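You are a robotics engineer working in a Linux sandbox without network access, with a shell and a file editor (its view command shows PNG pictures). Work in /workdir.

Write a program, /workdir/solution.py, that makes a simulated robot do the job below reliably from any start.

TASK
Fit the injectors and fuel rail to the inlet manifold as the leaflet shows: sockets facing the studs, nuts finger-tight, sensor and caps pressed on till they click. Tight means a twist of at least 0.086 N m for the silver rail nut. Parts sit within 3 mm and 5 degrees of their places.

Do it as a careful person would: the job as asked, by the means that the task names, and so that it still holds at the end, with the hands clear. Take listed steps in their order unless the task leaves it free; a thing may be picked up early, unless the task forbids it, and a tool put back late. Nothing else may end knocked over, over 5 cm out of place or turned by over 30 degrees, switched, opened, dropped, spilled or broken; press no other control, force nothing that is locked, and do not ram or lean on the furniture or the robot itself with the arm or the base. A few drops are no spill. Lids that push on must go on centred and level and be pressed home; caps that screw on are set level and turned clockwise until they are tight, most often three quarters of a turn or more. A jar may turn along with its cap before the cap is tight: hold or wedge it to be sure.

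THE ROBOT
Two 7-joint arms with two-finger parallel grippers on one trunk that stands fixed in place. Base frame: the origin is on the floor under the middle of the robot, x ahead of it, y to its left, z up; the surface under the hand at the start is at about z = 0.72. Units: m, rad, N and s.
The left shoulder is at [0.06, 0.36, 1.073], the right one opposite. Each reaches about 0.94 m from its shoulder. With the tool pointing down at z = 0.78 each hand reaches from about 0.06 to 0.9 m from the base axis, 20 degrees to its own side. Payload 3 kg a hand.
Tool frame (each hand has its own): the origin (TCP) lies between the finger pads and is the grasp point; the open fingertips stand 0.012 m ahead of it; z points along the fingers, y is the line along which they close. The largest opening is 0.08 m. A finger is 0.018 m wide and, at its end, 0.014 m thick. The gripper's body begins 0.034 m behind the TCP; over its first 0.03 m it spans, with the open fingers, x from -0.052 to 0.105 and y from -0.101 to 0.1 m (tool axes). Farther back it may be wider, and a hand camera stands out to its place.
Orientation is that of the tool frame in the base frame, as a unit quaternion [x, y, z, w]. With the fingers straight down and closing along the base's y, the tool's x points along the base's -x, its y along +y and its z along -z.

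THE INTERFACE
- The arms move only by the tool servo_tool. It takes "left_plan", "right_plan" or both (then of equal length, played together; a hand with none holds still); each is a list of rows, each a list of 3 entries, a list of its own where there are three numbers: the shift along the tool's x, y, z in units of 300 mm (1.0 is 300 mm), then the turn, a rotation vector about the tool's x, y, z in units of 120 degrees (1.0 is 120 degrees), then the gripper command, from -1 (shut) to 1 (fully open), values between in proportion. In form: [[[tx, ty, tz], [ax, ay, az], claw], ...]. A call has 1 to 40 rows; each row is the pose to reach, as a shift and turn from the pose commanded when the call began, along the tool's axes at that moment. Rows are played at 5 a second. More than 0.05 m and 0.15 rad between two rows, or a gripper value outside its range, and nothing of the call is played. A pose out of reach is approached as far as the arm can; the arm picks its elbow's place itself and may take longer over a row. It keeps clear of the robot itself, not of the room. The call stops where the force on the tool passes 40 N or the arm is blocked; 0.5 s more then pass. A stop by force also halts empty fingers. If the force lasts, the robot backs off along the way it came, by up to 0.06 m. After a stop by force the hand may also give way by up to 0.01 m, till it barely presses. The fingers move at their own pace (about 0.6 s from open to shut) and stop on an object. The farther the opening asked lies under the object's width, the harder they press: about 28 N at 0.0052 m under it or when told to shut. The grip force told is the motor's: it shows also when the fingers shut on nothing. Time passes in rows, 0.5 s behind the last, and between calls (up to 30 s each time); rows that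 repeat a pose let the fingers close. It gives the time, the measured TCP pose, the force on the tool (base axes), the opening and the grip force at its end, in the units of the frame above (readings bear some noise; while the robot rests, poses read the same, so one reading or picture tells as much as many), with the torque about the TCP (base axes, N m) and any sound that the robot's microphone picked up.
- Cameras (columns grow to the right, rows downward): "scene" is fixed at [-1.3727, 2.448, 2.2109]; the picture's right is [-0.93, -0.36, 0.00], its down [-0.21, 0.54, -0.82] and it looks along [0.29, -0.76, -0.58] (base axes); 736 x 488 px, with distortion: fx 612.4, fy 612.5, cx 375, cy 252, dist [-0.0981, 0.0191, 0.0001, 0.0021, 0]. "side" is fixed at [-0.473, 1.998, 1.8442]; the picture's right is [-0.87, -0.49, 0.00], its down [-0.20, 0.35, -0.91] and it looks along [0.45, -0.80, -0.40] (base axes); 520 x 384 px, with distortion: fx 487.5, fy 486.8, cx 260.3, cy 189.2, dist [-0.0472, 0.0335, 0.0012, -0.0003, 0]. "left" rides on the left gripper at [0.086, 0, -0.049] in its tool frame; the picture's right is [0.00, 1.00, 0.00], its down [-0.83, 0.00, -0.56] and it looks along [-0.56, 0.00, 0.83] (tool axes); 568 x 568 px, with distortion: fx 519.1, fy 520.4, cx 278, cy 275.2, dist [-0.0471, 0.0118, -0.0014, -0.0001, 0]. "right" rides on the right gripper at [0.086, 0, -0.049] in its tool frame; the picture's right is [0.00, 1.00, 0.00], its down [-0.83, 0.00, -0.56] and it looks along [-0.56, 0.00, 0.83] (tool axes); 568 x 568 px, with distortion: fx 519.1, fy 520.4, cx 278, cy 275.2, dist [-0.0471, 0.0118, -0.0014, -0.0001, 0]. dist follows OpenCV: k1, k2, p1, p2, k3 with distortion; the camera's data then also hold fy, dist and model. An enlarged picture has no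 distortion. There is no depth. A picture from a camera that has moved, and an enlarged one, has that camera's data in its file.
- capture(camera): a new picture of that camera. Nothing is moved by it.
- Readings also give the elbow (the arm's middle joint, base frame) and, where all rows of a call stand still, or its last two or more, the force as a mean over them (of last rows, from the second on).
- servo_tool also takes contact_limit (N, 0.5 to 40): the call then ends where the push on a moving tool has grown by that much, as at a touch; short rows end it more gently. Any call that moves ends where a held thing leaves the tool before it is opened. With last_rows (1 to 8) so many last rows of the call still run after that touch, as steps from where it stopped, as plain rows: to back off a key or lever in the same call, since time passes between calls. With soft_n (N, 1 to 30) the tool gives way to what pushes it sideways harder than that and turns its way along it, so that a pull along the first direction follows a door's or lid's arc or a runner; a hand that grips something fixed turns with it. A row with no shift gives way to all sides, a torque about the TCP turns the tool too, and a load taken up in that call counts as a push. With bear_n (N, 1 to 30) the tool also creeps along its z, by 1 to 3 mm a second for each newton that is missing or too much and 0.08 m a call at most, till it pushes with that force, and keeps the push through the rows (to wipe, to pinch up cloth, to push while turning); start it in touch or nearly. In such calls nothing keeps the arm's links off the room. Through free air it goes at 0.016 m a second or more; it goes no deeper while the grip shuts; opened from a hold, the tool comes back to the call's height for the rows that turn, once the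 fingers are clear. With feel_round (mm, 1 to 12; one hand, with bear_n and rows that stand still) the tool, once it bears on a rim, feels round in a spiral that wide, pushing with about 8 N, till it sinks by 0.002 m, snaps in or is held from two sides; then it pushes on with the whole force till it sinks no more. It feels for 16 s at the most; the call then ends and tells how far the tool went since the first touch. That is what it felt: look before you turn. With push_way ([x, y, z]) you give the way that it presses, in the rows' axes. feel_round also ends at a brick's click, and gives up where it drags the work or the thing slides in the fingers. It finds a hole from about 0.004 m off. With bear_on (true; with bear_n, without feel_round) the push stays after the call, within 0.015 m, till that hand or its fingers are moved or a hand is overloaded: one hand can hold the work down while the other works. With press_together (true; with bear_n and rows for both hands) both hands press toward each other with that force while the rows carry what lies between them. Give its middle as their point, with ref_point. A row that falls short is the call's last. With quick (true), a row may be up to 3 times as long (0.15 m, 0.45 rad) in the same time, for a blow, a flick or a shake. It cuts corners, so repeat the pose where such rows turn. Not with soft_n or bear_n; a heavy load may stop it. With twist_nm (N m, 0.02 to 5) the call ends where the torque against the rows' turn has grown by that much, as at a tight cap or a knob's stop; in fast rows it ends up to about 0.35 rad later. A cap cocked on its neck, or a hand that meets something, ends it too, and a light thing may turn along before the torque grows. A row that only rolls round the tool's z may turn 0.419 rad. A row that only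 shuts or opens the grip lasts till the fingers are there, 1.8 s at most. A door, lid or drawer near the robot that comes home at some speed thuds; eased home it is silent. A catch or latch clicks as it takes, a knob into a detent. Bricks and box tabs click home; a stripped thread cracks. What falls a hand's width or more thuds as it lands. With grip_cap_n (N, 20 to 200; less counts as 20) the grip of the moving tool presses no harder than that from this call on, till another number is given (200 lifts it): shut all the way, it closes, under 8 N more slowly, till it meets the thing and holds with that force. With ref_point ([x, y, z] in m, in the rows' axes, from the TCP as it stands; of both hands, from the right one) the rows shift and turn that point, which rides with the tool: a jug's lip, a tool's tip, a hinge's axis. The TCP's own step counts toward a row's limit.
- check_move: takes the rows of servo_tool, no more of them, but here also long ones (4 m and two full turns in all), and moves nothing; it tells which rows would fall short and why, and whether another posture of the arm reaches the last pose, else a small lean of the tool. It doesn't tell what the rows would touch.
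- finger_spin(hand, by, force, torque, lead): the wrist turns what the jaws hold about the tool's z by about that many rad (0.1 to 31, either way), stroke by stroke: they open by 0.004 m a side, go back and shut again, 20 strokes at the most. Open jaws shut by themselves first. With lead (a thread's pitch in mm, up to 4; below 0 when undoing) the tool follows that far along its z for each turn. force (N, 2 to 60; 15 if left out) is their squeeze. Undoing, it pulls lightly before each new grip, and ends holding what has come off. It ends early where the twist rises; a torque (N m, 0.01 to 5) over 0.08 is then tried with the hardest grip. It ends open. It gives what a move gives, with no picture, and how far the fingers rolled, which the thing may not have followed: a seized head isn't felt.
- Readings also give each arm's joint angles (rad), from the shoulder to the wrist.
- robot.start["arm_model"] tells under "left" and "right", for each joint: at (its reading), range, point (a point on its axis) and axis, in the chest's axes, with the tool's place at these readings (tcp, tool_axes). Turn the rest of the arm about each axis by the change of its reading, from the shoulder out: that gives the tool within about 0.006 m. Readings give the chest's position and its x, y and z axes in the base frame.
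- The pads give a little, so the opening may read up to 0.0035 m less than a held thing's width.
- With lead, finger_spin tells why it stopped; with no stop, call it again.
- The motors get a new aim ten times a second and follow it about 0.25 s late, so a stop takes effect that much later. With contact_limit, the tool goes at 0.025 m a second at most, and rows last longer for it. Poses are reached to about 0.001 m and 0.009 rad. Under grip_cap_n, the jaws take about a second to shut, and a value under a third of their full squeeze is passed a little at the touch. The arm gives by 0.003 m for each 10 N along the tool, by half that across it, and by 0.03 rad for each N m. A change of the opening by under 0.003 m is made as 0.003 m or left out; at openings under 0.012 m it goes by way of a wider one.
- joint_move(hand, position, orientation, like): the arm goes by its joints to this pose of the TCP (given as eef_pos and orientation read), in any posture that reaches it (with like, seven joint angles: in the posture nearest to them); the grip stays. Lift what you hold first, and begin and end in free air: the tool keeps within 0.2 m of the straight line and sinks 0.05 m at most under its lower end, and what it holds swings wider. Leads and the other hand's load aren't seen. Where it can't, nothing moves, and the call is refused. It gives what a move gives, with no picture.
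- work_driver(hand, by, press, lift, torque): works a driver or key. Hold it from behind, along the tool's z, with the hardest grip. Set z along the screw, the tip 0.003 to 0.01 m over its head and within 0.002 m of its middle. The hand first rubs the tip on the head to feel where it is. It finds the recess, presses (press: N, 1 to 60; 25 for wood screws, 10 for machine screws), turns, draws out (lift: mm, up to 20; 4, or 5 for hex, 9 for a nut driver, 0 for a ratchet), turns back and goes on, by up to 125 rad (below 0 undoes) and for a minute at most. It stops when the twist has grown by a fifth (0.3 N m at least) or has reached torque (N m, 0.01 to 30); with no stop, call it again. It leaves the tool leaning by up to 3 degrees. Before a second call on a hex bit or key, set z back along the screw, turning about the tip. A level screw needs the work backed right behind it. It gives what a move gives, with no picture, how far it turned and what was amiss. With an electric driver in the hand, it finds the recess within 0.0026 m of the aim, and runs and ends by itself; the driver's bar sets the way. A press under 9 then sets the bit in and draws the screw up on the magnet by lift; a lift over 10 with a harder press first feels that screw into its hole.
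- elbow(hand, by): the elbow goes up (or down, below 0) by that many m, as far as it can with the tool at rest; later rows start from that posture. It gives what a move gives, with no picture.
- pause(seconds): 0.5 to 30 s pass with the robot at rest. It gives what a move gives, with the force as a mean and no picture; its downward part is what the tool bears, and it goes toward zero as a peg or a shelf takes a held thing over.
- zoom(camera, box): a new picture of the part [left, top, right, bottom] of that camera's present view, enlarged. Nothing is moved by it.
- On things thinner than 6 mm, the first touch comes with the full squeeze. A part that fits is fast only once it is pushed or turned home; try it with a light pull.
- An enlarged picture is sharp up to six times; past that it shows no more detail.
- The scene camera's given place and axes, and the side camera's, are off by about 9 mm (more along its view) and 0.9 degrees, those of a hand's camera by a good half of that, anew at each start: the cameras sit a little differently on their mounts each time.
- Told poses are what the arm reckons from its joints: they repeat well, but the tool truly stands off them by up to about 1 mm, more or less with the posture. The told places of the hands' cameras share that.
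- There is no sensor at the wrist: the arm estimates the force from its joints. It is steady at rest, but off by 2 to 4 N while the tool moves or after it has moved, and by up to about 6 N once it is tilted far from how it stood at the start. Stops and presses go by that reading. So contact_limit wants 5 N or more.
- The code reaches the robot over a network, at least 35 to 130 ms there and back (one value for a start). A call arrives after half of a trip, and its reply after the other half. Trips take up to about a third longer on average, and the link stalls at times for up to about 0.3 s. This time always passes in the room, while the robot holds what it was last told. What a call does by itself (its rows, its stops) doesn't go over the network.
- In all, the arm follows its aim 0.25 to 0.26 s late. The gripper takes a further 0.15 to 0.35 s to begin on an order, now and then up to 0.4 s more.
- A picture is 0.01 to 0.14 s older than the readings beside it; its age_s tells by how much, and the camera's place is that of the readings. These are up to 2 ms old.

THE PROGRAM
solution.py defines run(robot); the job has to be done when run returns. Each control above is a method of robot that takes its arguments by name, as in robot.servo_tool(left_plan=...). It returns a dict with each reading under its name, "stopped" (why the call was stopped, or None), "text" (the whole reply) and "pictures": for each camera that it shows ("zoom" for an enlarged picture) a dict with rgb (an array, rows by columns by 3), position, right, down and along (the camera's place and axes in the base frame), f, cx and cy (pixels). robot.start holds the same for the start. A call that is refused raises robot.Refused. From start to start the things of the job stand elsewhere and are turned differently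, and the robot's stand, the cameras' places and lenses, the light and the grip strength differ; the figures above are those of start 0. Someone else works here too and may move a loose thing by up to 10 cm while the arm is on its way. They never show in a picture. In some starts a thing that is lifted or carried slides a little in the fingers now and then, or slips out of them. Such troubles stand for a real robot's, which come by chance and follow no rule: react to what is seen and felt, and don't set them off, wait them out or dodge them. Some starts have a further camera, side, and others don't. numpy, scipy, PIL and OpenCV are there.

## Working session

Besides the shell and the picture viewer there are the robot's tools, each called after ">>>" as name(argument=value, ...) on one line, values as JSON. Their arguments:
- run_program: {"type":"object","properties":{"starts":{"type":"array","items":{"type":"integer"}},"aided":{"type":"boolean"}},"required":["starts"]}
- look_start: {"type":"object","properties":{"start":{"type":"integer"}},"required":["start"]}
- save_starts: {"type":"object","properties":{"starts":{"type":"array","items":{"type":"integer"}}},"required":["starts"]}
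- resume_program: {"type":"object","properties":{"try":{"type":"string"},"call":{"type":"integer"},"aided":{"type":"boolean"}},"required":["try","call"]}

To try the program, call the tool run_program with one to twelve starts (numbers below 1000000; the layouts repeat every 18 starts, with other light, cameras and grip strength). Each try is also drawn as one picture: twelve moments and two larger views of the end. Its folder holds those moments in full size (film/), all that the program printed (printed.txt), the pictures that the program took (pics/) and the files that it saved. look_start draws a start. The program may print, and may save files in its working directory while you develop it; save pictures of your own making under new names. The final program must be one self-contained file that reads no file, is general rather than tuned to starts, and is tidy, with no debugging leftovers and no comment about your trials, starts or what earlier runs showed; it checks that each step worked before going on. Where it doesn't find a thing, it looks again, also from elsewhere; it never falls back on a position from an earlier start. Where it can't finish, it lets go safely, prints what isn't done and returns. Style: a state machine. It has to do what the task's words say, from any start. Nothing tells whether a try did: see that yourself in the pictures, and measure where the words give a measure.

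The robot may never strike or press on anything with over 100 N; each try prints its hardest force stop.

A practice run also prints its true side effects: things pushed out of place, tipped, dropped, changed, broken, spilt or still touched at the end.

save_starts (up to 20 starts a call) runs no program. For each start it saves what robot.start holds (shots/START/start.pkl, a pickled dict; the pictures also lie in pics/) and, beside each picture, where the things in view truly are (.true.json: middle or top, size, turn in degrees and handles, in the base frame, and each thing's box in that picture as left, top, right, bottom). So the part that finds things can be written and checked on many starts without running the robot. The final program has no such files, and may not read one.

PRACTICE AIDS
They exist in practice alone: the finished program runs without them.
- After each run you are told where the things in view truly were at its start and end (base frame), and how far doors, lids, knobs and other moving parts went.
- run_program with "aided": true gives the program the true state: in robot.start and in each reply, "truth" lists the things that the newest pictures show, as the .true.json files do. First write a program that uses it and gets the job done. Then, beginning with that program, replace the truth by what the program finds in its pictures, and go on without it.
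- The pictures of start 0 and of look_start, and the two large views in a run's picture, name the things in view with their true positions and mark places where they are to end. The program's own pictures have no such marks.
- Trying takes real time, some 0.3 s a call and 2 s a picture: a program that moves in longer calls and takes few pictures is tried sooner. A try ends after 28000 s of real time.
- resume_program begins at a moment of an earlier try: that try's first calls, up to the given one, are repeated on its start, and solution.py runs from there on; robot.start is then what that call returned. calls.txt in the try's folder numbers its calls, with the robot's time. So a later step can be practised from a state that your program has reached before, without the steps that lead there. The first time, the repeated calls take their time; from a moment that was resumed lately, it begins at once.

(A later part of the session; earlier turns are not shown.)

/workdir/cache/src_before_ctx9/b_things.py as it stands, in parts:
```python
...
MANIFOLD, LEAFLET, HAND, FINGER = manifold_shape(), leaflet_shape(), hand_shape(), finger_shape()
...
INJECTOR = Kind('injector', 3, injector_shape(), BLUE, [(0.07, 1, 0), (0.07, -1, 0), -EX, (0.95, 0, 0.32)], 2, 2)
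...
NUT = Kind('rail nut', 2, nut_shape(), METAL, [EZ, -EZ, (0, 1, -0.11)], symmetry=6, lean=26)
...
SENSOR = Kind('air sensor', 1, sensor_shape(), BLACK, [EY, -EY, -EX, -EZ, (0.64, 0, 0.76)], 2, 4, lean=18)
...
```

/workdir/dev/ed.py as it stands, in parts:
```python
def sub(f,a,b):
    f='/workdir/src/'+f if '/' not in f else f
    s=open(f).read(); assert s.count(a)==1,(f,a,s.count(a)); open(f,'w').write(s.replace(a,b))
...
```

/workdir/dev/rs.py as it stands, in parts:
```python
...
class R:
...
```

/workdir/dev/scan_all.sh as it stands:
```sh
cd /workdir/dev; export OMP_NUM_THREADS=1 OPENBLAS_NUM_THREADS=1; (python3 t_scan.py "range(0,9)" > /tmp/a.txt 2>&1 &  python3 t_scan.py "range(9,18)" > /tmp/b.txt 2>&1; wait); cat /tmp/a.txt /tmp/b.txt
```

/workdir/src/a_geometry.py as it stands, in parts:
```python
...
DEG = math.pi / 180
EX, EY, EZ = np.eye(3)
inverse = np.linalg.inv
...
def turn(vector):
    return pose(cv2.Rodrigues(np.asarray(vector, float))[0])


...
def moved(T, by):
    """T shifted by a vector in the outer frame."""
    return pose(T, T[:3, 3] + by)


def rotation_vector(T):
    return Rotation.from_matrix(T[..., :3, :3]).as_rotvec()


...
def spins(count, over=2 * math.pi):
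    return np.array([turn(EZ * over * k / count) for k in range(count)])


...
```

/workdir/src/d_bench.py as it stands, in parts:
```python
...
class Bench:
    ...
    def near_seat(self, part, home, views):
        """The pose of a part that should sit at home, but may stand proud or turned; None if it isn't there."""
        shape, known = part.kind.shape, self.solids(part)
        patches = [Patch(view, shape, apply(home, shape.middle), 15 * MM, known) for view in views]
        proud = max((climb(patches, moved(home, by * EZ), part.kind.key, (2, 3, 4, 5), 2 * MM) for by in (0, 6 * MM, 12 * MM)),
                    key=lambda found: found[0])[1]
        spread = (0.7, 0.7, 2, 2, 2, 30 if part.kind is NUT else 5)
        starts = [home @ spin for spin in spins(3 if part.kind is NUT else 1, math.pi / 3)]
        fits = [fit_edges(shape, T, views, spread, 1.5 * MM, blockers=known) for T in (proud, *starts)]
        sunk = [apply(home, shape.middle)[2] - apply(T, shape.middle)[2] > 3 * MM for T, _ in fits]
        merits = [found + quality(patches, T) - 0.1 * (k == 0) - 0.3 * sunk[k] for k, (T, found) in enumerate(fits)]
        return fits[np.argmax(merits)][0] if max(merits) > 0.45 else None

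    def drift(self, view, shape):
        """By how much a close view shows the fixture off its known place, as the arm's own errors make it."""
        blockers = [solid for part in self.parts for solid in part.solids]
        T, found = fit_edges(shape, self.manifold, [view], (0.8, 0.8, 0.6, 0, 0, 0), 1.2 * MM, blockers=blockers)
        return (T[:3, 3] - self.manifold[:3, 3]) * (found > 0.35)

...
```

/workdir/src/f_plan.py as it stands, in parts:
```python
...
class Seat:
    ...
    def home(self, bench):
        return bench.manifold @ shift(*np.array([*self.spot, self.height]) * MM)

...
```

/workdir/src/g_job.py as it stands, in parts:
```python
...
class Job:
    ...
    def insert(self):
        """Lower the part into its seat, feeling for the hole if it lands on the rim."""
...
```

View /tmp/m.png

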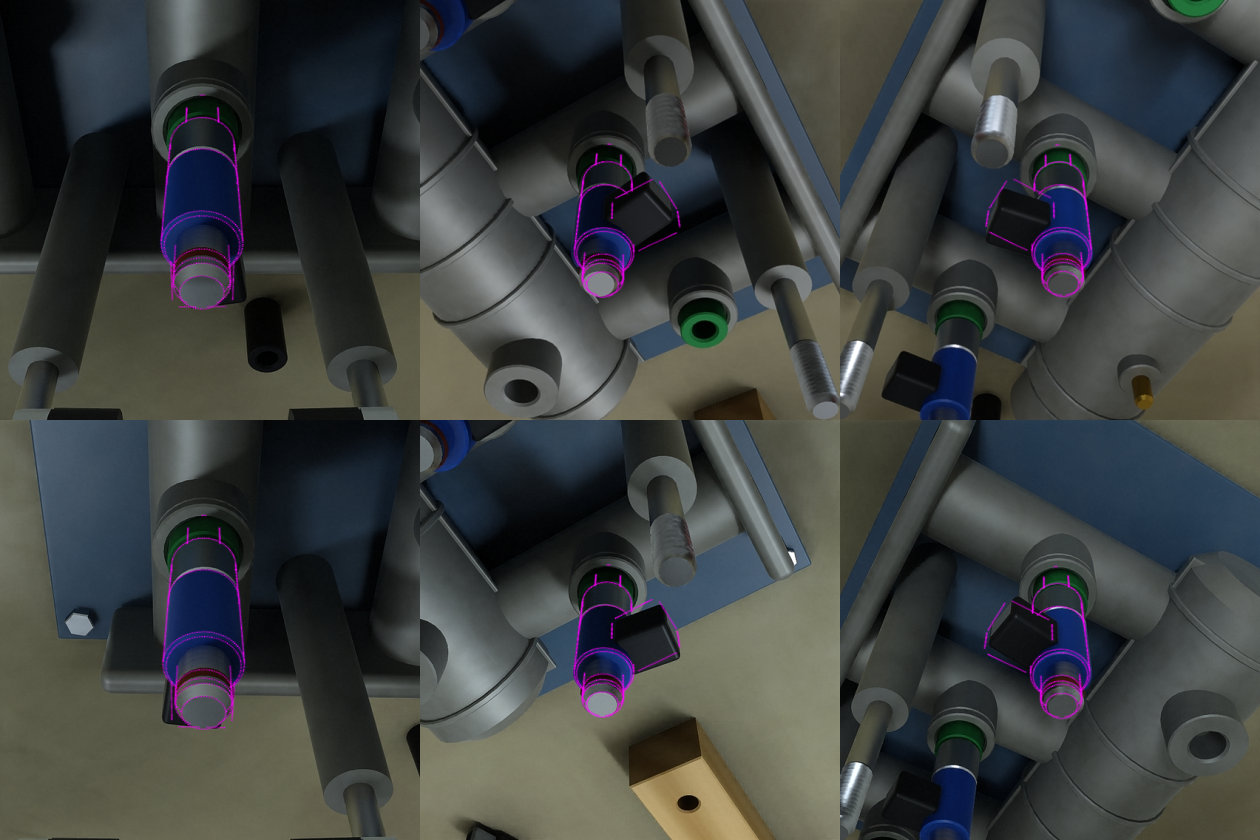

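```bash
cd /workdir && cat > /tmp/e.py <<'E'
import sys; sys.path.insert(0,'/workdir/dev')
from ed import *
sub('d_bench.py',"""        starts = [home @ spin for spin in spins(3 if part.kind is NUT else 1, math.pi / 3)]
""","""        turns = {NUT: (0, 20, 40), INJECTOR: (0, -9, 9), SENSOR: (0, -9, 9)}.get(part.kind, (0,))
        starts = [home @ turn(by * DEG * EZ) for by in turns]
""")
E
python3 /tmp/e.py && cat > /tmp/a.py <<'E'
from rs import *
# replay all checks and reviews of injectors and sensors
for run in sys.argv[1:]:
    r=R(run); out=[]
    for k,S in enumerate(r.S[:-1]):
        if S['state']=='check':
            job=r.job(k); B=job.bench; part=job.hop.part
            if part.kind not in (INJECTOR,SENSOR): continue
            v=r.V[S['pics']]; home=moved(job.seat.home(B),B.drift(v,MANIFOLD)); s=B.near_seat(part,home,[v])
            out.append(part.kind.name[:3]+(' None' if s is None else ' %.1f'%(rotation_vector(inverse(home)@s)[2]/DEG)))
    print(run,out,flush=True)
E
./py /tmp/a.py 026_start98 026_start99 026_start100 026_start102 026_start103 026_start104 026_start105 025_start90 025_start91; ./build.sh dev/x_run.py
```

```text
026_start98 ['inj 0.0', 'inj 0.2', 'inj 0.1', 'air 0.2']
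026_start99 ['inj 0.3', 'inj 9.2', 'inj -0.2', 'inj -6.3', 'inj 0.1', 'air 0.1']
026_start100 ['inj 0.1', 'inj -0.4', 'inj 0.1', 'air 0.5']
026_start102 ['inj 0.0', 'inj 0.0', 'inj 0.5', 'air -0.1']
026_start103 ['inj 0.2', 'inj 0.1', 'inj 0.2', 'air 0.6']
026_start104 ['inj -0.0', 'inj 0.4', 'inj -0.2', 'air 0.8']
026_start105 ['inj -0.3', 'inj -0.4', 'inj 0.5', 'air 0.3']
025_start90 ['inj 0.1', 'inj -0.1', 'inj -0.2', 'air -0.0']
025_start91 ['inj -0.1', 'inj 0.3', 'inj -0.5', 'air 0.3']
```

>>> run_program(starts=[101,106,108,109,110,111,112,113])

```text
start 101: the program ran to its end; ended at 1112 s after 426 calls; force stops 0; side effects: none; picture: runs/027_start101/film.png
truly, at the start (base frame, m): injector seal middle [0.538, 0.447, 0.726], turned -53.0 degrees; fuel injector middle [0.607, 0.172, 0.756], turned 32.0 degrees; injector seal middle [0.429, 0.603, 0.726], turned 34.0 degrees; fuel injector middle [0.71, 0.437, 0.728], turned -112.0 degrees; injector seal middle [0.526, 0.562, 0.726], turned -87.0 degrees; fuel injector middle [0.462, 0.318, 0.728], turned -111.0 degrees; rail spacer middle [0.473, 0.026, 0.735], turned -147.0 degrees; rail spacer middle [0.638, -0.201, 0.735], turned 86.0 degrees; fuel rail middle [0.485, -0.306, 0.74], turned -20.0 degrees; silver rail nut middle [0.485, 0.159, 0.725], turned -25.0 degrees; silver rail nut middle [0.647, -0.067, 0.725], turned 0.0 degrees; air sensor middle [0.495, 0.39, 0.731], turned -71.0 degrees; yellow vacuum cap middle [0.683, -0.173, 0.728], turned -12.0 degrees; red valve cap middle [0.694, 0.302, 0.728], turned -32.0 degrees
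truly, at the end (base frame, m): injector seal middle [0.578, 0.13, 0.782], turned -47.0 degrees; fuel injector middle [0.571, 0.053, 0.804], turned -90.0 degrees; fuel injector middle [0.571, 0.208, 0.804], turned -90.0 degrees; injector seal middle [0.578, 0.052, 0.782], turned -162.0 degrees; fuel injector middle [0.571, 0.13, 0.804], turned -90.0 degrees; rail spacer middle [0.537, 0.091, 0.843], turned -155.0 degrees; rail spacer middle [0.539, 0.169, 0.843], turned 105.0 degrees; fuel rail middle [0.559, 0.141, 0.854], turned -90.0 degrees; silver rail nut middle [0.538, 0.169, 0.868], turned -135.0 degrees; air sensor middle [0.646, 0.19, 0.802], turned -90.0 degrees; red valve cap middle [0.579, 0.042, 0.871], turned -58.0 degrees
Trouble in carry: stopped in row 13 (left hand): the held thing left the tool; the commanded pose is now the measured one
Trouble in pick: the fuel rail has fallen back
The job is done.

start 106: the program ran to its end; ended at 1041 s after 382 calls; force stops 0; side effects: none; picture: runs/027_start106/film.png
truly, at the start (base frame, m): injector seal middle [0.516, 0.035, 0.726], turned -66.0 degrees; fuel injector middle [0.681, 0.604, 0.728], turned -1.0 degrees; injector seal middle [0.791, 0.427, 0.726], turned 145.0 degrees; fuel injector middle [0.553, 0.412, 0.728], turned 96.0 degrees; injector seal middle [0.585, 0.357, 0.726], turned -157.0 degrees; fuel injector middle [0.557, 0.51, 0.728], turned 59.0 degrees; rail spacer middle [0.383, 0.026, 0.735], turned 137.0 degrees; rail spacer middle [0.67, -0.359, 0.735], turned -120.0 degrees; fuel rail middle [0.719, -0.213, 0.74], turned -97.0 degrees; silver rail nut middle [0.52, -0.05, 0.725], turned 99.0 degrees; silver rail nut middle [0.457, -0.036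, 0.725], turned -126.0 degrees; air sensor middle [0.754, 0.489, 0.731], turned -136.0 degrees; yellow vacuum cap middle [0.571, -0.145, 0.728], turned -74.0 degrees; red valve cap middle [0.535, 0.089, 0.728], turned 57.0 degrees
truly, at the end (base frame, m): injector seal middle [0.628, 0.002, 0.782], turned -90.0 degrees; fuel injector middle [0.621, 0.158, 0.804], turned -90.0 degrees; injector seal middle [0.628, 0.158, 0.782], turned 79.0 degrees; fuel injector middle [0.621, 0.08, 0.804], turned -90.0 degrees; injector seal middle [0.628, 0.08, 0.782], turned -157.0 degrees; fuel injector middle [0.621, 0.002, 0.804], turned -90.0 degrees; rail spacer middle [0.587, 0.042, 0.843], turned 134.0 degrees; rail spacer middle [0.589, 0.12, 0.843], turned -94.0 degrees; fuel rail middle [0.608, 0.091, 0.854], turned -90.0 degrees; air sensor middle [0.696, 0.14, 0.802], turned -90.0 degrees; yellow vacuum cap middle [0.703, 0.02, 0.801], turned -73.0 degrees; red valve cap middle [0.627, -0.008, 0.871], turned 64.0 degrees
The job is done.

start 108: the program ran to its end; ended at 1074 s after 410 calls; force stops 0; side effects: none; picture: runs/027_start108/film.png
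truly, at the start (base frame, m): injector seal middle [0.521, 0.003, 0.726], turned 56.0 degrees; fuel injector middle [0.542, 0.215, 0.728], turned -161.0 degrees; injector seal middle [0.612, 0.563, 0.726], turned 165.0 degrees; fuel injector middle [0.663, 0.281, 0.728], turned 92.0 degrees; injector seal middle [0.423, 0.3, 0.726], turned 91.0 degrees; fuel injector middle [0.474, 0.226, 0.728], turned 131.0 degrees; rail spacer middle [0.522, -0.167, 0.735], turned 5.0 degrees; rail spacer middle [0.481, -0.231, 0.735], turned -103.0 degrees; fuel rail middle [0.627, -0.32, 0.74], turned -6.0 degrees; silver rail nut middle [0.601, -0.237, 0.725], turned -116.0 degrees; silver rail nut middle [0.809, -0.075, 0.725], turned 62.0 degrees; air sensor middle [0.768, 0.495, 0.731], turned 157.0 degrees; yellow vacuum cap middle [0.651, -0.14, 0.728], turned -18.0 degrees; red valve cap middle [0.782, 0.242, 0.728], turned -90.0 degrees; leaflet middle [0.935, 0.247, 0.853], turned -86.0 degrees
truly, at the end (base frame, m): injector seal middle [0.628, 0.052, 0.782], turned 35.0 degrees; fuel injector middle [0.621, 0.053, 0.804], turned -90.0 degrees; injector seal middle [0.628, 0.13, 0.782], turned 173.0 degrees; fuel injector middle [0.621, 0.13, 0.804], turned -90.0 degrees; injector seal middle [0.628, 0.209, 0.782], turned 94.0 degrees; fuel injector middle [0.621, 0.208, 0.804], turned -90.0 degrees; rail spacer middle [0.587, 0.091, 0.843], turned 2.0 degrees; rail spacer middle [0.588, 0.169, 0.843], turned -98.0 degrees; fuel rail middle [0.608, 0.142, 0.854], turned -90.0 degrees; silver rail nut middle [0.588, 0.091, 0.868], turned -120.0 degrees; silver rail nut middle [0.588, 0.169, 0.868], turned -15.0 degrees; air sensor middle [0.696, 0.19, 0.802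], turned -89.0 degrees; yellow vacuum cap middle [0.703, 0.07, 0.801], turned -47.0 degrees; red valve cap middle [0.627, 0.043, 0.871], turned -100.0 degrees
The job is done.

start 109: the program ran to its end; ended at 1059 s after 403 calls; force stops 0; side effects: none; picture: runs/027_start109/film.png
truly, at the start (base frame, m): injector seal middle [0.734, 0.302, 0.726], turned 134.0 degrees; fuel injector middle [0.478, 0.269, 0.728], turned -31.0 degrees; injector seal middle [0.77, 0.23, 0.726], turned 174.0 degrees; fuel injector middle [0.732, 0.143, 0.728], turned 41.0 degrees; injector seal middle [0.442, 0.183, 0.726], turned -57.0 degrees; fuel injector middle [0.409, 0.107, 0.728], turned -75.0 degrees; rail spacer middle [0.54, -0.415, 0.735], turned -35.0 degrees; rail spacer middle [0.49, 0.057, 0.735], turned -137.0 degrees; fuel rail middle [0.673, -0.227, 0.74], turned 131.0 degrees; silver rail nut middle [0.537, -0.35, 0.725], turned 153.0 degrees; silver rail nut middle [0.475, -0.169, 0.725], turned -27.0 degrees; air sensor middle [0.397, 0.342, 0.731], turned 21.0 degrees; yellow vacuum cap middle [0.609, -0.432, 0.728], turned -168.0 degrees; red valve cap middle [0.531, 0.186, 0.728], turned -86.0 degrees
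truly, at the end (base frame, m): injector seal middle [0.578, -0.098, 0.782], turned 111.0 degrees; fuel injector middle [0.572, -0.02, 0.804], turned -89.0 degrees; injector seal middle [0.578, 0.058, 0.782], turned -172.0 degrees; fuel injector middle [0.571, -0.098, 0.804], turned -90.0 degrees; injector seal middle [0.578, -0.02, 0.782], turned -67.0 degrees; fuel injector middle [0.571, 0.058, 0.804], turned -89.0 degrees; rail spacer middle [0.537, -0.059, 0.843], turned -143.0 degrees; fuel rail middle [0.558, -0.008, 0.854], turned -90.0 degrees; silver rail nut middle [0.538, 0.019, 0.868], turned 165.0 degrees; silver rail nut middle [0.538, -0.059, 0.868], turned -46.0 degrees; air sensor middle [0.646, 0.04, 0.802], turned -91.0 degrees; yellow vacuum cap middle [0.653, -0.08, 0.801], turned 130.0 degrees; red valve cap middle [0.578, -0.107, 0.871], turned -93.0 degrees
The job is done.

start 110: the program ran to its end; ended at 1045 s after 402 calls; force stops 0; side effects: none; picture: runs/027_start110/film.png
truly, at the start (base frame, m): injector seal middle [0.768, 0.545, 0.726], turned -72.0 degrees; fuel injector middle [0.78, 0.467, 0.728], turned 173.0 degrees; injector seal middle [0.86, 0.291, 0.726], turned 86.0 degrees; fuel injector middle [0.553, 0.274, 0.728], turned -58.0 degrees; injector seal middle [0.822, 0.401, 0.726], turned 149.0 degrees; fuel injector middle [0.545, 0.17, 0.728], turned -33.0 degrees; rail spacer middle [0.562, 0.067, 0.735], turned 128.0 degrees; rail spacer middle [0.568, -0.011, 0.735], turned -4.0 degrees; fuel rail middle [0.779, -0.155, 0.74], turned -106.0 degrees; silver rail nut middle [0.751, -0.434, 0.725], turned -61.0 degrees; silver rail nut middle [0.512, -0.021, 0.725], turned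 42.0 degrees; air sensor middle [0.614, 0.426, 0.731], turned 134.0 degrees; yellow vacuum cap middle [0.668, -0.284, 0.728], turned -54.0 degrees; red valve cap middle [0.657, 0.399, 0.728], turned 62.0 degrees
truly, at the end (base frame, m): injector seal middle [0.678, 0.002, 0.782], turned -85.0 degrees; fuel injector middle [0.671, 0.08, 0.804], turned -90.0 degrees; injector seal middle [0.678, 0.08, 0.782], turned -90.0 degrees; fuel injector middle [0.672, 0.002, 0.804], turned -90.0 degrees; injector seal middle [0.678, 0.159, 0.782], turned 59.0 degrees; fuel injector middle [0.671, 0.159, 0.804], turned -90.0 degrees; rail spacer middle [0.639, 0.119, 0.843], turned 127.0 degrees; fuel rail middle [0.659, 0.092, 0.854], turned -90.0 degrees; silver rail nut middle [0.638, 0.119, 0.868], turned -61.0 degrees; silver rail nut middle [0.638, 0.041, 0.868], turned 29.0 degrees; air sensor middle [0.746, 0.14, 0.802], turned -90.0 degrees; yellow vacuum cap middle [0.753, 0.02, 0.801], turned 90.0 degrees; red valve cap middle [0.678, -0.008, 0.871], turned 53.0 degrees
The job is done.

start 111: the program ran to its end; ended at 1088 s after 403 calls; force stops 0; side effects: none; picture: runs/027_start111/film.png
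truly, at the start (base frame, m): fuel injector middle [0.451, 0.308, 0.728], turned -15.0 degrees; injector seal middle [0.674, 0.313, 0.726], turned 12.0 degrees; fuel injector middle [0.732, 0.321, 0.728], turned 33.0 degrees; injector seal middle [0.712, 0.42, 0.726], turned -113.0 degrees; fuel injector middle [0.465, 0.197, 0.728], turned -164.0 degrees; rail spacer middle [0.576, -0.161, 0.735], turned 30.0 degrees; rail spacer middle [0.724, 0.168, 0.735], turned -23.0 degrees; fuel rail middle [0.741, -0.119, 0.74], turned 94.0 degrees; silver rail nut middle [0.666, -0.195, 0.725], turned -78.0 degrees; silver rail nut middle [0.664, -0.093, 0.725], turned 61.0 degrees; air sensor middle [0.543, 0.278, 0.731], turned 17.0 degrees; yellow vacuum cap middle [0.579, -0.279, 0.728], turned -20.0 degrees
truly, at the end (base frame, m): fuel injector middle [0.571, 0.002, 0.804], turned -89.0 degrees; injector seal middle [0.578, 0.002, 0.782], turned -39.0 degrees; fuel injector middle [0.571, 0.08, 0.804], turned -90.0 degrees; injector seal middle [0.578, 0.08, 0.782], turned -143.0 degrees; fuel injector middle [0.571, 0.158, 0.804], turned -90.0 degrees; rail spacer middle [0.538, 0.119, 0.843], turned -33.0 degrees; fuel rail middle [0.559, 0.091, 0.854], turned -90.0 degrees; air sensor middle [0.646, 0.14, 0.802], turned -90.0 degrees
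The job is done.

start 112: the program ran to its end; ended at 1022 s after 382 calls; force stops 0; side effects: none; picture: runs/027_start112/film.png
truly, at the start (base frame, m): injector seal middle [0.503, 0.64, 0.726], turned -172.0 degrees; fuel injector middle [0.361, 0.405, 0.728], turned -176.0 degrees; injector seal middle [0.504, 0.547, 0.726], turned -74.0 degrees; fuel injector middle [0.588, 0.335, 0.728], turned -90.0 degrees; injector seal middle [0.73, 0.463, 0.726], turned -143.0 degrees; fuel injector middle [0.435, 0.199, 0.728], turned 2.0 degrees; rail spacer middle [0.668, 0.016, 0.735], turned -82.0 degrees; rail spacer middle [0.473, -0.002, 0.735], turned 48.0 degrees; fuel rail middle [0.724, -0.177, 0.74], turned 75.0 degrees; silver rail nut middle [0.566, -0.085, 0.725], turned 177.0 degrees; silver rail nut middle [0.508, -0.166, 0.725], turned -168.0 degrees; air sensor middle [0.369, 0.288, 0.731], turned 157.0 degrees; yellow vacuum cap middle [0.608, -0.294, 0.728], turned -26.0 degrees; red valve cap middle [0.444, 0.543, 0.728], turned -14.0 degrees
truly, at the end (base frame, m): injector seal middle [0.578, 0.258, 0.782], turned -150.0 degrees; fuel injector middle [0.571, 0.102, 0.804], turned -90.0 degrees; injector seal middle [0.578, 0.18, 0.782], turned -59.0 degrees; fuel injector middle [0.571, 0.18, 0.804], turned -90.0 degrees; injector seal middle [0.578, 0.102, 0.782], turned 120.0 degrees; fuel injector middle [0.571, 0.258, 0.804], turned -90.0 degrees; rail spacer middle [0.538, 0.219, 0.843], turned -72.0 degrees; rail spacer middle [0.538, 0.14, 0.843], turned 43.0 degrees; fuel rail middle [0.558, 0.191, 0.854], turned -90.0 degrees; air sensor middle [0.646, 0.24, 0.802], turned -89.0 degrees; red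 valve cap middle [0.578, 0.092, 0.871], turned -26.0 degrees
The job is done.

start 113: the program ran to its end; ended at 1009 s after 386 calls; force stops 0; side effects: none; picture: runs/027_start113/film.png
truly, at the start (base frame, m): injector seal middle [0.828, 0.177, 0.726], turned 98.0 degrees; fuel injector middle [0.513, 0.403, 0.728], turned -137.0 degrees; injector seal middle [0.514, 0.284, 0.726], turned -176.0 degrees; fuel injector middle [0.898, 0.329, 0.728], turned 29.0 degrees; injector seal middle [0.593, 0.152, 0.726], turned 168.0 degrees; fuel injector middle [0.52, 0.064, 0.728], turned 13.0 degrees; rail spacer middle [0.763, -0.186, 0.735], turned -48.0 degrees; rail spacer middle [0.755, -0.247, 0.735], turned 109.0 degrees; fuel rail middle [0.692, -0.303, 0.74], turned -89.0 degrees; silver rail nut middle [0.828, -0.356, 0.725], turned -174.0 degrees; silver rail nut middle [0.598, -0.203, 0.725], turned -32.0 degrees; air sensor middle [0.627, 0.35, 0.731], turned 63.0 degrees; red valve cap middle [0.655, 0.187, 0.728], turned -107.0 degrees
truly, at the end (base frame, m): injector seal middle [0.678, 0.059, 0.782], turned 116.0 degrees; fuel injector middle [0.671, 0.059, 0.804], turned -90.0 degrees; injector seal middle [0.678, -0.02, 0.782], turned -176.0 degrees; fuel injector middle [0.672, -0.098, 0.804], turned -90.0 degrees; injector seal middle [0.678, -0.098, 0.782], turned -180.0 degrees; fuel injector middle [0.672, -0.02, 0.804], turned -91.0 degrees; fuel rail middle [0.658, -0.009, 0.854], turned -90.0 degrees; air sensor middle [0.746, 0.04, 0.802], turned -89.0 degrees; red valve cap middle [0.678, -0.108, 0.871], turned -108.0 degrees
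The job is done.
```

```bash
cd /workdir; cat > dev/odd.sh <<'E'
#!/bin/sh
# the unusual lines of some runs' traces
for d in /workdir/runs/$1*; do echo "== $(basename $d) $(tail -1 $d/trace.txt)"; grep -n -E "TROUBLE|UNSURE|CRASH|REFUSED|near_seat 3|near_seat 4|near_seat . .* None|refit None| (extract|set_aside|replan|retighten|search|inspect)$|thud|passed its limit|blocked|cpu [3-9][0-9]\." $d/trace.txt | cut -c1-150 | tr -s ' ' | tr '\n' '|' ; echo; done
E
chmod +x dev/odd.sh; dev/odd.sh 027; df -h /workdir | tail -1
```

```text
== 027_start101 END t 1111.6 real 1156
4: cpu 53.2|48:[24] t157 c82 p25 inspect|52:[26] t167 c86 p27 extract|61: TROUBLE stopped in row 13 (left hand): the held thing left the tool; the commanded pose is now the measured one|63:[31] t215 c96 p29 search|180: near_seat 4 spacer (array([ 0.9, 0.3, -0. ]), array([ 0.1, -0. , 0. ]))|188: TROUBLE the fuel rail has fallen back|
== 027_start106 END t 1041.1 real 962
202: near_seat 3 rail nut (array([-0. , -0. , 0.7]), array([ 0.2, -0.1, -2.1]))|
== 027_start108 END t 1073.7 real 1100
4: cpu 41.4|181:[92] t488 c245 p63 inspect|182: refit None|183:[93] t495 c249 p65 search|
== 027_start109 END t 1059.2 real 1007
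8: refit None|9:[4] t84 c39 p17 search|
== 027_start110 END t 1045.1 real 995
8: refit None|9:[4] t85 c37 p17 search|46:[23] t158 c78 p26 replan|167: near_seat 3 spacer (array([ 0.7, -0. , -0.1]), array([-0., -0., -0.]))|
== 027_start111 END t 1087.8 real 1125
4: cpu 45.7|21: refit None|22:[11] t116 c54 p20 search|45: REFUSED joint_move was refused: it found no way there; nothing moved|
== 027_start112 END t 1021.5 real 1012
204: near_seat 3 rail nut (array([ 0.3, 0.5, -0.4]), array([ 0.8, -0.1, 1. ]))|
== 027_start113 END t 1009.1 real 942
46:[24] t146 c83 p25 inspect|49:[26] t158 c87 p27 extract|85: near_seat 3 injector (array([0.5, 0. , 0.7]), array([0.1, 0. , 0.6]))|
/dev/vda        252G   14G   68G  18% /
```

>>> run_program(starts=[114,115,116,117,118,119,120,121])

```text
start 114: the program ran to its end; ended at 1037 s after 402 calls; force stops 0; side effects: none; picture: runs/028_start114/film.png
truly, at the start (base frame, m): injector seal middle [0.612, 0.368, 0.726], turned -71.0 degrees; fuel injector middle [0.673, 0.473, 0.748], turned 165.0 degrees; injector seal middle [0.576, 0.291, 0.726], turned 41.0 degrees; fuel injector middle [0.406, 0.455, 0.728], turned -56.0 degrees; injector seal middle [0.572, 0.246, 0.726], turned -16.0 degrees; fuel injector middle [0.601, 0.607, 0.728], turned -74.0 degrees; rail spacer middle [0.444, 0.072, 0.735], turned -63.0 degrees; rail spacer middle [0.414, -0.227, 0.735], turned 146.0 degrees; fuel rail middle [0.646, -0.202, 0.74], turned -88.0 degrees; silver rail nut middle [0.562, -0.311, 0.725], turned 125.0 degrees; air sensor middle [0.587, 0.504, 0.731], turned -174.0 degrees; yellow vacuum cap middle [0.731, -0.111, 0.728], turned 169.0 degrees; red valve cap middle [0.391, 0.243, 0.728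], turned 37.0 degrees; leaflet middle [0.899, 0.195, 0.853], turned -103.0 degrees
truly, at the end (base frame, m): injector seal middle [0.628, 0.002, 0.782], turned -94.0 degrees; fuel injector middle [0.621, 0.002, 0.804], turned -90.0 degrees; injector seal middle [0.628, 0.08, 0.782], turned 78.0 degrees; fuel injector middle [0.621, 0.08, 0.804], turned -90.0 degrees; injector seal middle [0.628, 0.158, 0.782], turned 0.0 degrees; fuel injector middle [0.621, 0.158, 0.804], turned -90.0 degrees; rail spacer middle [0.589, 0.041, 0.843], turned -68.0 degrees; fuel rail middle [0.608, 0.092, 0.854], turned -90.0 degrees; air sensor middle [0.696, 0.14, 0.802], turned -90.0 degrees; yellow vacuum cap middle [0.703, 0.02, 0.801], turned 165.0 degrees
The job is done.

start 115: the program ran to its end; ended at 1095 s after 399 calls; force stops 0; side effects: none; picture: runs/028_start115/film.png
truly, at the start (base frame, m): fuel injector middle [0.658, 0.191, 0.728], turned -81.0 degrees; injector seal middle [0.64, 0.522, 0.726], turned 14.0 degrees; fuel injector middle [0.553, 0.406, 0.728], turned 9.0 degrees; injector seal middle [0.506, 0.152, 0.726], turned -112.0 degrees; fuel injector middle [0.608, -0.092, 0.734], turned -57.0 degrees; rail spacer middle [0.555, 0.193, 0.735], turned -131.0 degrees; fuel rail middle [0.6, -0.238, 0.74], turned 146.0 degrees; silver rail nut middle [0.759, -0.221, 0.725], turned -113.0 degrees; air sensor middle [0.742, 0.377, 0.731], turned 117.0 degrees; yellow vacuum cap middle [0.482, -0.016, 0.728], turned 114.0 degrees; red valve cap middle [0.511, 0.384, 0.728], turned 130.0 degrees
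truly, at the end (base frame, m): fuel injector middle [0.621, -0.048, 0.804], turned -89.0 degrees; injector seal middle [0.628, 0.03, 0.782], turned 11.0 degrees; fuel injector middle [0.621, 0.108, 0.804], turned -90.0 degrees; injector seal middle [0.628, 0.108, 0.782], turned -101.0 degrees; rail spacer middle [0.588, 0.07, 0.843], turned -134.0 degrees; fuel rail middle [0.608, 0.042, 0.854], turned -90.0 degrees; air sensor middle [0.696, 0.09, 0.802], turned -90.0 degrees; red valve cap middle [0.628, -0.057, 0.871], turned 131.0 degrees
Trouble in pick: the grip on the seal is wrong
The job is done.

start 116: the program ran to its end; ended at 1031 s after 390 calls; force stops 0; side effects: none; picture: runs/028_start116/film.png
truly, at the start (base frame, m): injector seal middle [0.469, 0.012, 0.726], turned 75.0 degrees; fuel injector middle [0.747, 0.491, 0.728], turned 19.0 degrees; injector seal middle [0.423, 0.252, 0.726], turned 139.0 degrees; fuel injector middle [0.405, 0.075, 0.728], turned -139.0 degrees; injector seal middle [0.538, 0.252, 0.726], turned -64.0 degrees; fuel injector middle [0.798, 0.381, 0.728], turned -29.0 degrees; rail spacer middle [0.727, -0.196, 0.735], turned 57.0 degrees; rail spacer middle [0.393, -0.166, 0.735], turned 49.0 degrees; fuel rail middle [0.557, -0.177, 0.74], turned -103.0 degrees; silver rail nut middle [0.655, -0.331, 0.725], turned 121.0 degrees; silver rail nut middle [0.348, -0.094, 0.725], turned -161.0 degrees; air sensor middle [0.41, 0.387, 0.731], turned -93.0 degrees; yellow vacuum cap middle [0.465, -0.078, 0.728], turned 78.0 degrees; red valve cap middle [0.502, 0.315, 0.728], turned -154.0 degrees; leaflet middle [0.872, 0.027, 0.853], turned -87.0 degrees
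truly, at the end (base frame, m): fuel injector middle [0.572, 0.158, 0.804], turned -90.0 degrees; fuel injector middle [0.571, 0.08, 0.804], turned -90.0 degrees; injector seal middle [0.578, 0.08, 0.782], turned -101.0 degrees; fuel injector middle [0.572, 0.002, 0.804], turned -90.0 degrees; fuel rail middle [0.559, 0.091, 0.854], turned -90.0 degrees; silver rail nut middle [0.538, 0.119, 0.868], turned 136.0 degrees; silver rail nut middle [0.538, 0.041, 0.868], turned 179.0 degrees; air sensor middle [0.646, 0.14, 0.802], turned -90.0 degrees; yellow vacuum cap middle [0.653, 0.02, 0.801], turned 137.0 degrees; red valve cap middle [0.579, -0.007, 0.871], turned -166.0 degrees
The job is done.

start 117: the program ran to its end; ended at 1241 s after 487 calls; force stops 0; side effects: none; picture: runs/028_start117/film.png
truly, at the start (base frame, m): injector seal middle [0.573, 0.269, 0.726], turned 64.0 degrees; fuel injector middle [0.753, 0.318, 0.728], turned 7.0 degrees; injector seal middle [0.461, 0.008, 0.726], turned -94.0 degrees; fuel injector middle [0.66, 0.103, 0.728], turned -53.0 degrees; injector seal middle [0.474, 0.369, 0.726], turned -27.0 degrees; fuel injector middle [0.515, 0.169, 0.728], turned -149.0 degrees; rail spacer middle [0.502, -0.097, 0.735], turned -167.0 degrees; rail spacer middle [0.687, -0.246, 0.735], turned 142.0 degrees; fuel rail middle [0.678, -0.553, 0.74], turned -11.0 degrees; silver rail nut middle [0.395, -0.306, 0.725], turned -70.0 degrees; silver rail nut middle [0.597, -0.408, 0.725], turned -89.0 degrees; air sensor middle [0.792, 0.146, 0.731], turned -19.0 degrees; yellow vacuum cap middle [0.543, -0.279, 0.728], turned 106.0 degrees; red valve cap middle [0.57, 0.198, 0.728], turned 113.0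 degrees
truly, at the end (base frame, m): injector seal middle [0.628, -0.07, 0.782], turned 66.0 degrees; fuel injector middle [0.621, -0.148, 0.804], turned -90.0 degrees; injector seal middle [0.628, -0.147, 0.782], turned -106.0 degrees; fuel injector middle [0.621, 0.008, 0.804], turned -89.0 degrees; injector seal middle [0.628, 0.009, 0.782], turned -150.0 degrees; fuel injector middle [0.621, -0.07, 0.804], turned -90.0 degrees; rail spacer middle [0.587, -0.109, 0.843], turned -173.0 degrees; rail spacer middle [0.588, -0.03, 0.843], turned -150.0 degrees; fuel rail middle [0.608, -0.059, 0.854], turned -90.0 degrees; silver rail nut middle [0.588, -0.031, 0.868], turned -76.0 degrees; silver rail nut middle [0.588, -0.109, 0.868], turned -91.0 degrees; air sensor middle [0.696, -0.01, 0.802], turned -90.0 degrees; yellow vacuum cap middle [0.703, -0.13, 0.801], turned 66.0 degrees; red valve cap middle [0.627, -0.158, 0.871], turned 114.0 degrees
Trouble in carry: stopped in row 22 (left hand): the held thing left the tool; the commanded pose is now the measured one
Trouble in pick: the injector has fallen back
Trouble in pick: the injector is caught
Trouble in carry: stopped in row 9 (left hand): the held thing left the tool; the commanded pose is now the measured one
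The job is done.

start 118: the program ran to its end; ended at 1261 s after 586 calls; force stops 0; side effects: none; picture: runs/028_start118/film.png
truly, at the start (base frame, m): injector seal middle [0.711, 0.133, 0.726], turned 138.0 degrees; fuel injector middle [0.559, 0.266, 0.728], turned 174.0 degrees; injector seal middle [0.723, 0.188, 0.726], turned -75.0 degrees; fuel injector middle [0.67, 0.503, 0.728], turned -179.0 degrees; injector seal middle [0.716, 0.262, 0.726], turned -150.0 degrees; fuel injector middle [0.609, 0.183, 0.728], turned -87.0 degrees; rail spacer middle [0.515, -0.272, 0.735], turned 108.0 degrees; rail spacer middle [0.433, -0.126, 0.735], turned -142.0 degrees; fuel rail middle [0.608, -0.249, 0.74], turned -90.0 degrees; silver rail nut middle [0.769, -0.266, 0.725], turned -43.0 degrees; silver rail nut middle [0.749, -0.211, 0.725], turned 170.0 degrees; air sensor middle [0.435, 0.115, 0.731], turned -51.0 degrees; yellow vacuum cap middle [0.452, -0.182, 0.728], turned -93.0 degrees; red valve cap middle [0.433, 0.236, 0.728], turned 162.0 degrees
truly, at the end (base frame, m): injector seal middle [0.578, 0.03, 0.782], turned 133.0 degrees; fuel injector middle [0.571, -0.048, 0.804], turned -90.0 degrees; injector seal middle [0.577, -0.048, 0.782], turned -90.0 degrees; fuel injector middle [0.571, 0.108, 0.804], turned -90.0 degrees; injector seal middle [0.578, 0.108, 0.782], turned 134.0 degrees; fuel injector middle [0.571, 0.03, 0.804], turned -90.0 degrees; rail spacer middle [0.537, 0.069, 0.843], turned 128.0 degrees; rail spacer middle [0.538, -0.009, 0.843], turned -135.0 degrees; fuel rail middle [0.559, 0.041, 0.854], turned -90.0 degrees; silver rail nut middle [0.519, 0.059, 0.775], turned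 -45.0 degrees; silver rail nut middle [0.538, -0.009, 0.868], turned 166.0 degrees; air sensor middle [0.435, 0.115, 0.731], turned -51.0 degrees; yellow vacuum cap middle [0.452, -0.182, 0.728], turned -93.0 degrees; red valve cap middle [0.433, 0.236, 0.728], turned 162.0 degrees
Trouble in carry: stopped in row 22 (left hand): the held thing left the tool; the commanded pose is now the measured one
Trouble in carry: stopped in row 8 (right hand): the held thing left the tool; the commanded pose is now the measured one
Trouble in carry: stopped in row 6 (right hand): the held thing left the tool; the commanded pose is now the measured one
Trouble in carry: stopped in row 20 (right hand): the held thing left the tool; the commanded pose is now the measured one
The rail nut is not home yet
No rail nut is to be seen
No grip reaches one rail nut
No grip reaches one rail nut
No grip reaches one rail nut
Not done: 1 x rail nut, 1 x red cap, 1 x yellow cap, 1 x air sensor

start 119: the program ran to its end; ended at 1200 s after 448 calls; force stops 0; side effects: none; picture: runs/028_start119/film.png
truly, at the start (base frame, m): injector seal middle [0.538, 0.447, 0.726], turned -53.0 degrees; fuel injector middle [0.607, 0.172, 0.756], turned 32.0 degrees; injector seal middle [0.429, 0.603, 0.726], turned 34.0 degrees; fuel injector middle [0.71, 0.437, 0.728], turned -112.0 degrees; injector seal middle [0.526, 0.562, 0.726], turned -87.0 degrees; fuel injector middle [0.462, 0.317, 0.728], turned -111.0 degrees; rail spacer middle [0.473, 0.026, 0.735], turned -147.0 degrees; rail spacer middle [0.637, -0.201, 0.735], turned 86.0 degrees; fuel rail middle [0.485, -0.307, 0.74], turned -20.0 degrees; silver rail nut middle [0.485, 0.159, 0.725], turned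 -25.0 degrees; silver rail nut middle [0.647, -0.067, 0.725], turned 0.0 degrees; air sensor middle [0.495, 0.39, 0.731], turned -71.0 degrees; yellow vacuum cap middle [0.683, -0.174, 0.728], turned -12.0 degrees; red valve cap middle [0.694, 0.302, 0.728], turned -32.0 degrees
truly, at the end (base frame, m): injector seal middle [0.578, 0.052, 0.782], turned -129.0 degrees; fuel injector middle [0.571, 0.13, 0.804], turned -90.0 degrees; injector seal middle [0.578, 0.208, 0.782], turned 51.0 degrees; fuel injector middle [0.572, 0.052, 0.804], turned -90.0 degrees; injector seal middle [0.578, 0.13, 0.782], turned -75.0 degrees; fuel injector middle [0.571, 0.208, 0.804], turned -90.0 degrees; fuel rail middle [0.558, 0.141, 0.854], turned -90.0 degrees; silver rail nut middle [0.538, 0.169, 0.868], turned -136.0 degrees; silver rail nut middle [0.538, 0.091, 0.868], turned -15.0 degrees; air sensor middle [0.646, 0.19, 0.802], turned -90.0 degrees; yellow vacuum cap middle [0.653, 0.07, 0.801], turned -26.0 degrees; red valve cap middle [0.578, 0.042, 0.871], turned -52.0 degrees
Trouble in pick: the injector is caught
The job is done.

start 120: the program ran to its end; ended at 1174 s after 465 calls; force stops 0; side effects: none; picture: runs/028_start120/film.png
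truly, at the start (base frame, m): injector seal middle [0.716, 0.496, 0.726], turned 94.0 degrees; fuel injector middle [0.667, 0.289, 0.729], turned -60.0 degrees; injector seal middle [0.751, 0.186, 0.726], turned 48.0 degrees; fuel injector middle [0.806, 0.55, 0.728], turned 175.0 degrees; injector seal middle [0.492, 0.532, 0.726], turned 145.0 degrees; fuel injector middle [0.5, 0.202, 0.728], turned -22.0 degrees; rail spacer middle [0.459, 0.094, 0.735], turned 63.0 degrees; fuel rail middle [0.73, -0.27, 0.74], turned 91.0 degrees; silver rail nut middle [0.718, -0.048, 0.725], turned -172.0 degrees; silver rail nut middle [0.645, -0.193, 0.725], turned 109.0 degrees; air sensor middle [0.564, 0.334, 0.731], turned 151.0 degrees; yellow vacuum cap middle [0.435, 0.035, 0.728], turned 146.0 degrees; red valve cap middle [0.563, 0.388, 0.728], turned 178.0 degrees
truly, at the end (base frame, m): injector seal middle [0.628, 0.052, 0.782], turned 41.0 degrees; fuel injector middle [0.621, 0.052, 0.804], turned -90.0 degrees; fuel injector middle [0.621, 0.208, 0.804], turned -90.0 degrees; injector seal middle [0.628, 0.13, 0.782], turned 155.0 degrees; fuel injector middle [0.621, 0.13, 0.804], turned -90.0 degrees; rail spacer middle [0.588, 0.091, 0.843], turned 68.0 degrees; fuel rail middle [0.608, 0.142, 0.854], turned -90.0 degrees; silver rail nut middle [0.588, 0.169, 0.868], turned -131.0 degrees; silver rail nut middle [0.588, 0.091, 0.868], turned 90.0 degrees; air sensor middle [0.696, 0.19, 0.802], turned -90.0 degrees; yellow vacuum cap middle [0.703, 0.07, 0.801], turned 115.0 degrees; red valve cap middle [0.628, 0.043, 0.871], turned 178.0 degrees
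Trouble in pick: the grip on the seal is wrong
Trouble in insert: the air sensor does not go in
Trouble in insert: the air sensor does not go in
The job is done.

start 121: the program ran to its end; ended at 1016 s after 391 calls; force stops 0; side effects: none; picture: runs/028_start121/film.png
truly, at the start (base frame, m): injector seal middle [0.434, 0.448, 0.726], turned 19.0 degrees; fuel injector middle [0.687, 0.6, 0.728], turned -89.0 degrees; injector seal middle [0.658, 0.354, 0.726], turned -168.0 degrees; fuel injector middle [0.48, 0.598, 0.728], turned 47.0 degrees; fuel injector middle [0.465, 0.137, 0.728], turned 62.0 degrees; rail spacer middle [0.626, -0.037, 0.735], turned 7.0 degrees; rail spacer middle [0.417, 0.063, 0.735], turned -46.0 degrees; fuel rail middle [0.744, -0.266, 0.74], turned 5.0 degrees; silver rail nut middle [0.459, -0.229, 0.725], turned -9.0 degrees; silver rail nut middle [0.795, -0.152, 0.725], turned 125.0 degrees; air sensor middle [0.557, 0.405, 0.731], turned 113.0 degrees; yellow vacuum cap middle [0.5, -0.154, 0.728], turned -114.0 degrees; red valve cap middle [0.696, 0.38, 0.728], turned 14.0 degrees; leaflet middle [0.842, 0.246, 0.853], turned -93.0 degrees
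truly, at the end (base frame, m): injector seal middle [0.578, 0.208, 0.782], turned 33.0 degrees; fuel injector middle [0.572, 0.208, 0.804], turned -90.0 degrees; injector seal middle [0.578, 0.052, 0.782], turned -171.0 degrees; fuel injector middle [0.571, 0.13, 0.804], turned -90.0 degrees; fuel injector middle [0.571, 0.052, 0.804], turned -90.0 degrees; fuel rail middle [0.558, 0.142, 0.854], turned -90.0 degrees; silver rail nut middle [0.538, 0.169, 0.868], turned -32.0 degrees; silver rail nut middle [0.538, 0.091, 0.868], turned 120.0 degrees; air sensor middle [0.646, 0.19, 0.802], turned -90.0 degrees; yellow vacuum cap middle [0.653, 0.07, 0.801], turned -122.0 degrees; red valve cap middle [0.577, 0.043, 0.871], turned 0.0 degrees
The job is done.
```

```bash
cd /workdir; n=$(grep -n "rail nut at" runs/028_start118/trace.txt | head -1 | cut -d: -f1); tail -n +$n runs/028_start118/trace.txt | cut -c1-150 | head -110
```

```text
     r rail nut at [ 171 -241    7] -> SEAT c1.9 th0 pick0 tip3 w13+14
[128] t602 c341 p106 approach
     refit (array([-0.1, -0.1,  0.3]), '0 deg', 'sharp 0.78')
     r rail nut at [ 171 -241    7] -> SEAT c1.8 th0 pick0 tip3 w13+14
[129] t612 c344 p107 pick
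[130] t620 c349 p107 carry
     slide [-0.2 -0.1 -0.3] [ 0.2  0.1 -0.1] drift [-0.1  0.5 -0.6] open 12.6
[131] t625 c351 p108 insert
     353 servo_tool stopped in row 4 (right hand): the force on the tool changed by as much as was asked; the commanded pose now l 
     left 7.5
[132] t628 c353 p108 tighten
     358 finger_spin the twist at the wrist rose to the torque asked for 
     360 finger_spin the twist at the wrist rose to the torque asked for 
[133] t799 c360 p108 release
[134] t801 c362 p108 check
     near_seat 1 rail nut (array([-0.1, -0.2,  0.5]), array([ 0.4,  0. , 16.5]))
[135] t801 c363 p109 choose
     r rail nut at [ 190 -296    7] -> SEAT c2.1 th0 pick0 tip3 w13+14
[136] t801 c363 p109 approach
     refit (array([ 0.1, -0.4,  0.2]), '1 deg', 'sharp 0.84')
     r rail nut at [ 190 -297    7] -> SEAT c2.0 th0 pick0 tip3 w13+14
[137] t805 c365 p110 pick
[138] t813 c370 p110 carry
     371 servo_tool stopped in row 20 (right hand): the held thing left the tool; the commanded pose is now the measured one ['heard: thud']
    TROUBLE stopped in row 20 (right hand): the held thing left the tool; the commanded pose is now the measured one
[139] t818 c371 p110 recover
[140] t818 c371 p110 release
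[141] t822 c374 p110 check
     near_seat 1 rail nut None
     near_seat 3 rail nut None
[142] t835 c380 p113 search
     missing {}
     cpu 9.6
[143] t893 c410 p126 choose
[144] t893 c410 p126 review
     near_seat 2 rail nut (array([ 0.4,  0.4, -0.1]), array([ 0.8, -0.3, 15.4]))
[145] t908 c418 p130 choose
[146] t908 c418 p130 inspect
     refit None
[147] t917 c422 p132 search
     missing {}
     cpu 8.9
[148] t973 c452 p145 choose
[149] t973 c452 p145 inspect
     refit None
[150] t990 c458 p147 search
     missing {'rail nut': 1}
     cpu 13.8
[151] t1084 c507 p168 choose
[152] t1084 c507 p168 search
     missing {}
     cpu 6.2
[153] t1115 c527 p177 choose
[154] t1115 c527 p177 inspect
     refit None
[155] t1130 c532 p179 search
     missing {}
     cpu 11.6
[156] t1211 c574 p197 choose
[157] t1211 c574 p197 inspect
     refit None
[158] t1218 c578 p199 search
     missing {}
[159] t1225 c584 p202 choose
[160] t1225 c584 p202 inspect
     refit (array([0., 0., 0.]), '0 deg', 'sharp 0.38')
[161] t1225 c584 p202 choose
[162] t1225 c584 p202 extract
     cpu 9.3
[163] t1225 c584 p202 choose
[164] t1225 c584 p202 inspect
     refit (array([0., 0., 0.]), '0 deg', 'sharp 0.38')
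[165] t1225 c584 p202 choose
[166] t1225 c584 p202 extract
     cpu 9.1
[167] t1225 c584 p202 choose
[168] t1225 c584 p202 inspect
     refit (array([0., 0., 0.]), '0 deg', 'sharp 0.38')
[169] t1225 c584 p202 choose
[170] t1225 c584 p202 extract
     cpu 9.4
[171] t1225 c584 p202 choose
[172] t1225 c584 p202 give_up
END t 1261.4 real 1096
```

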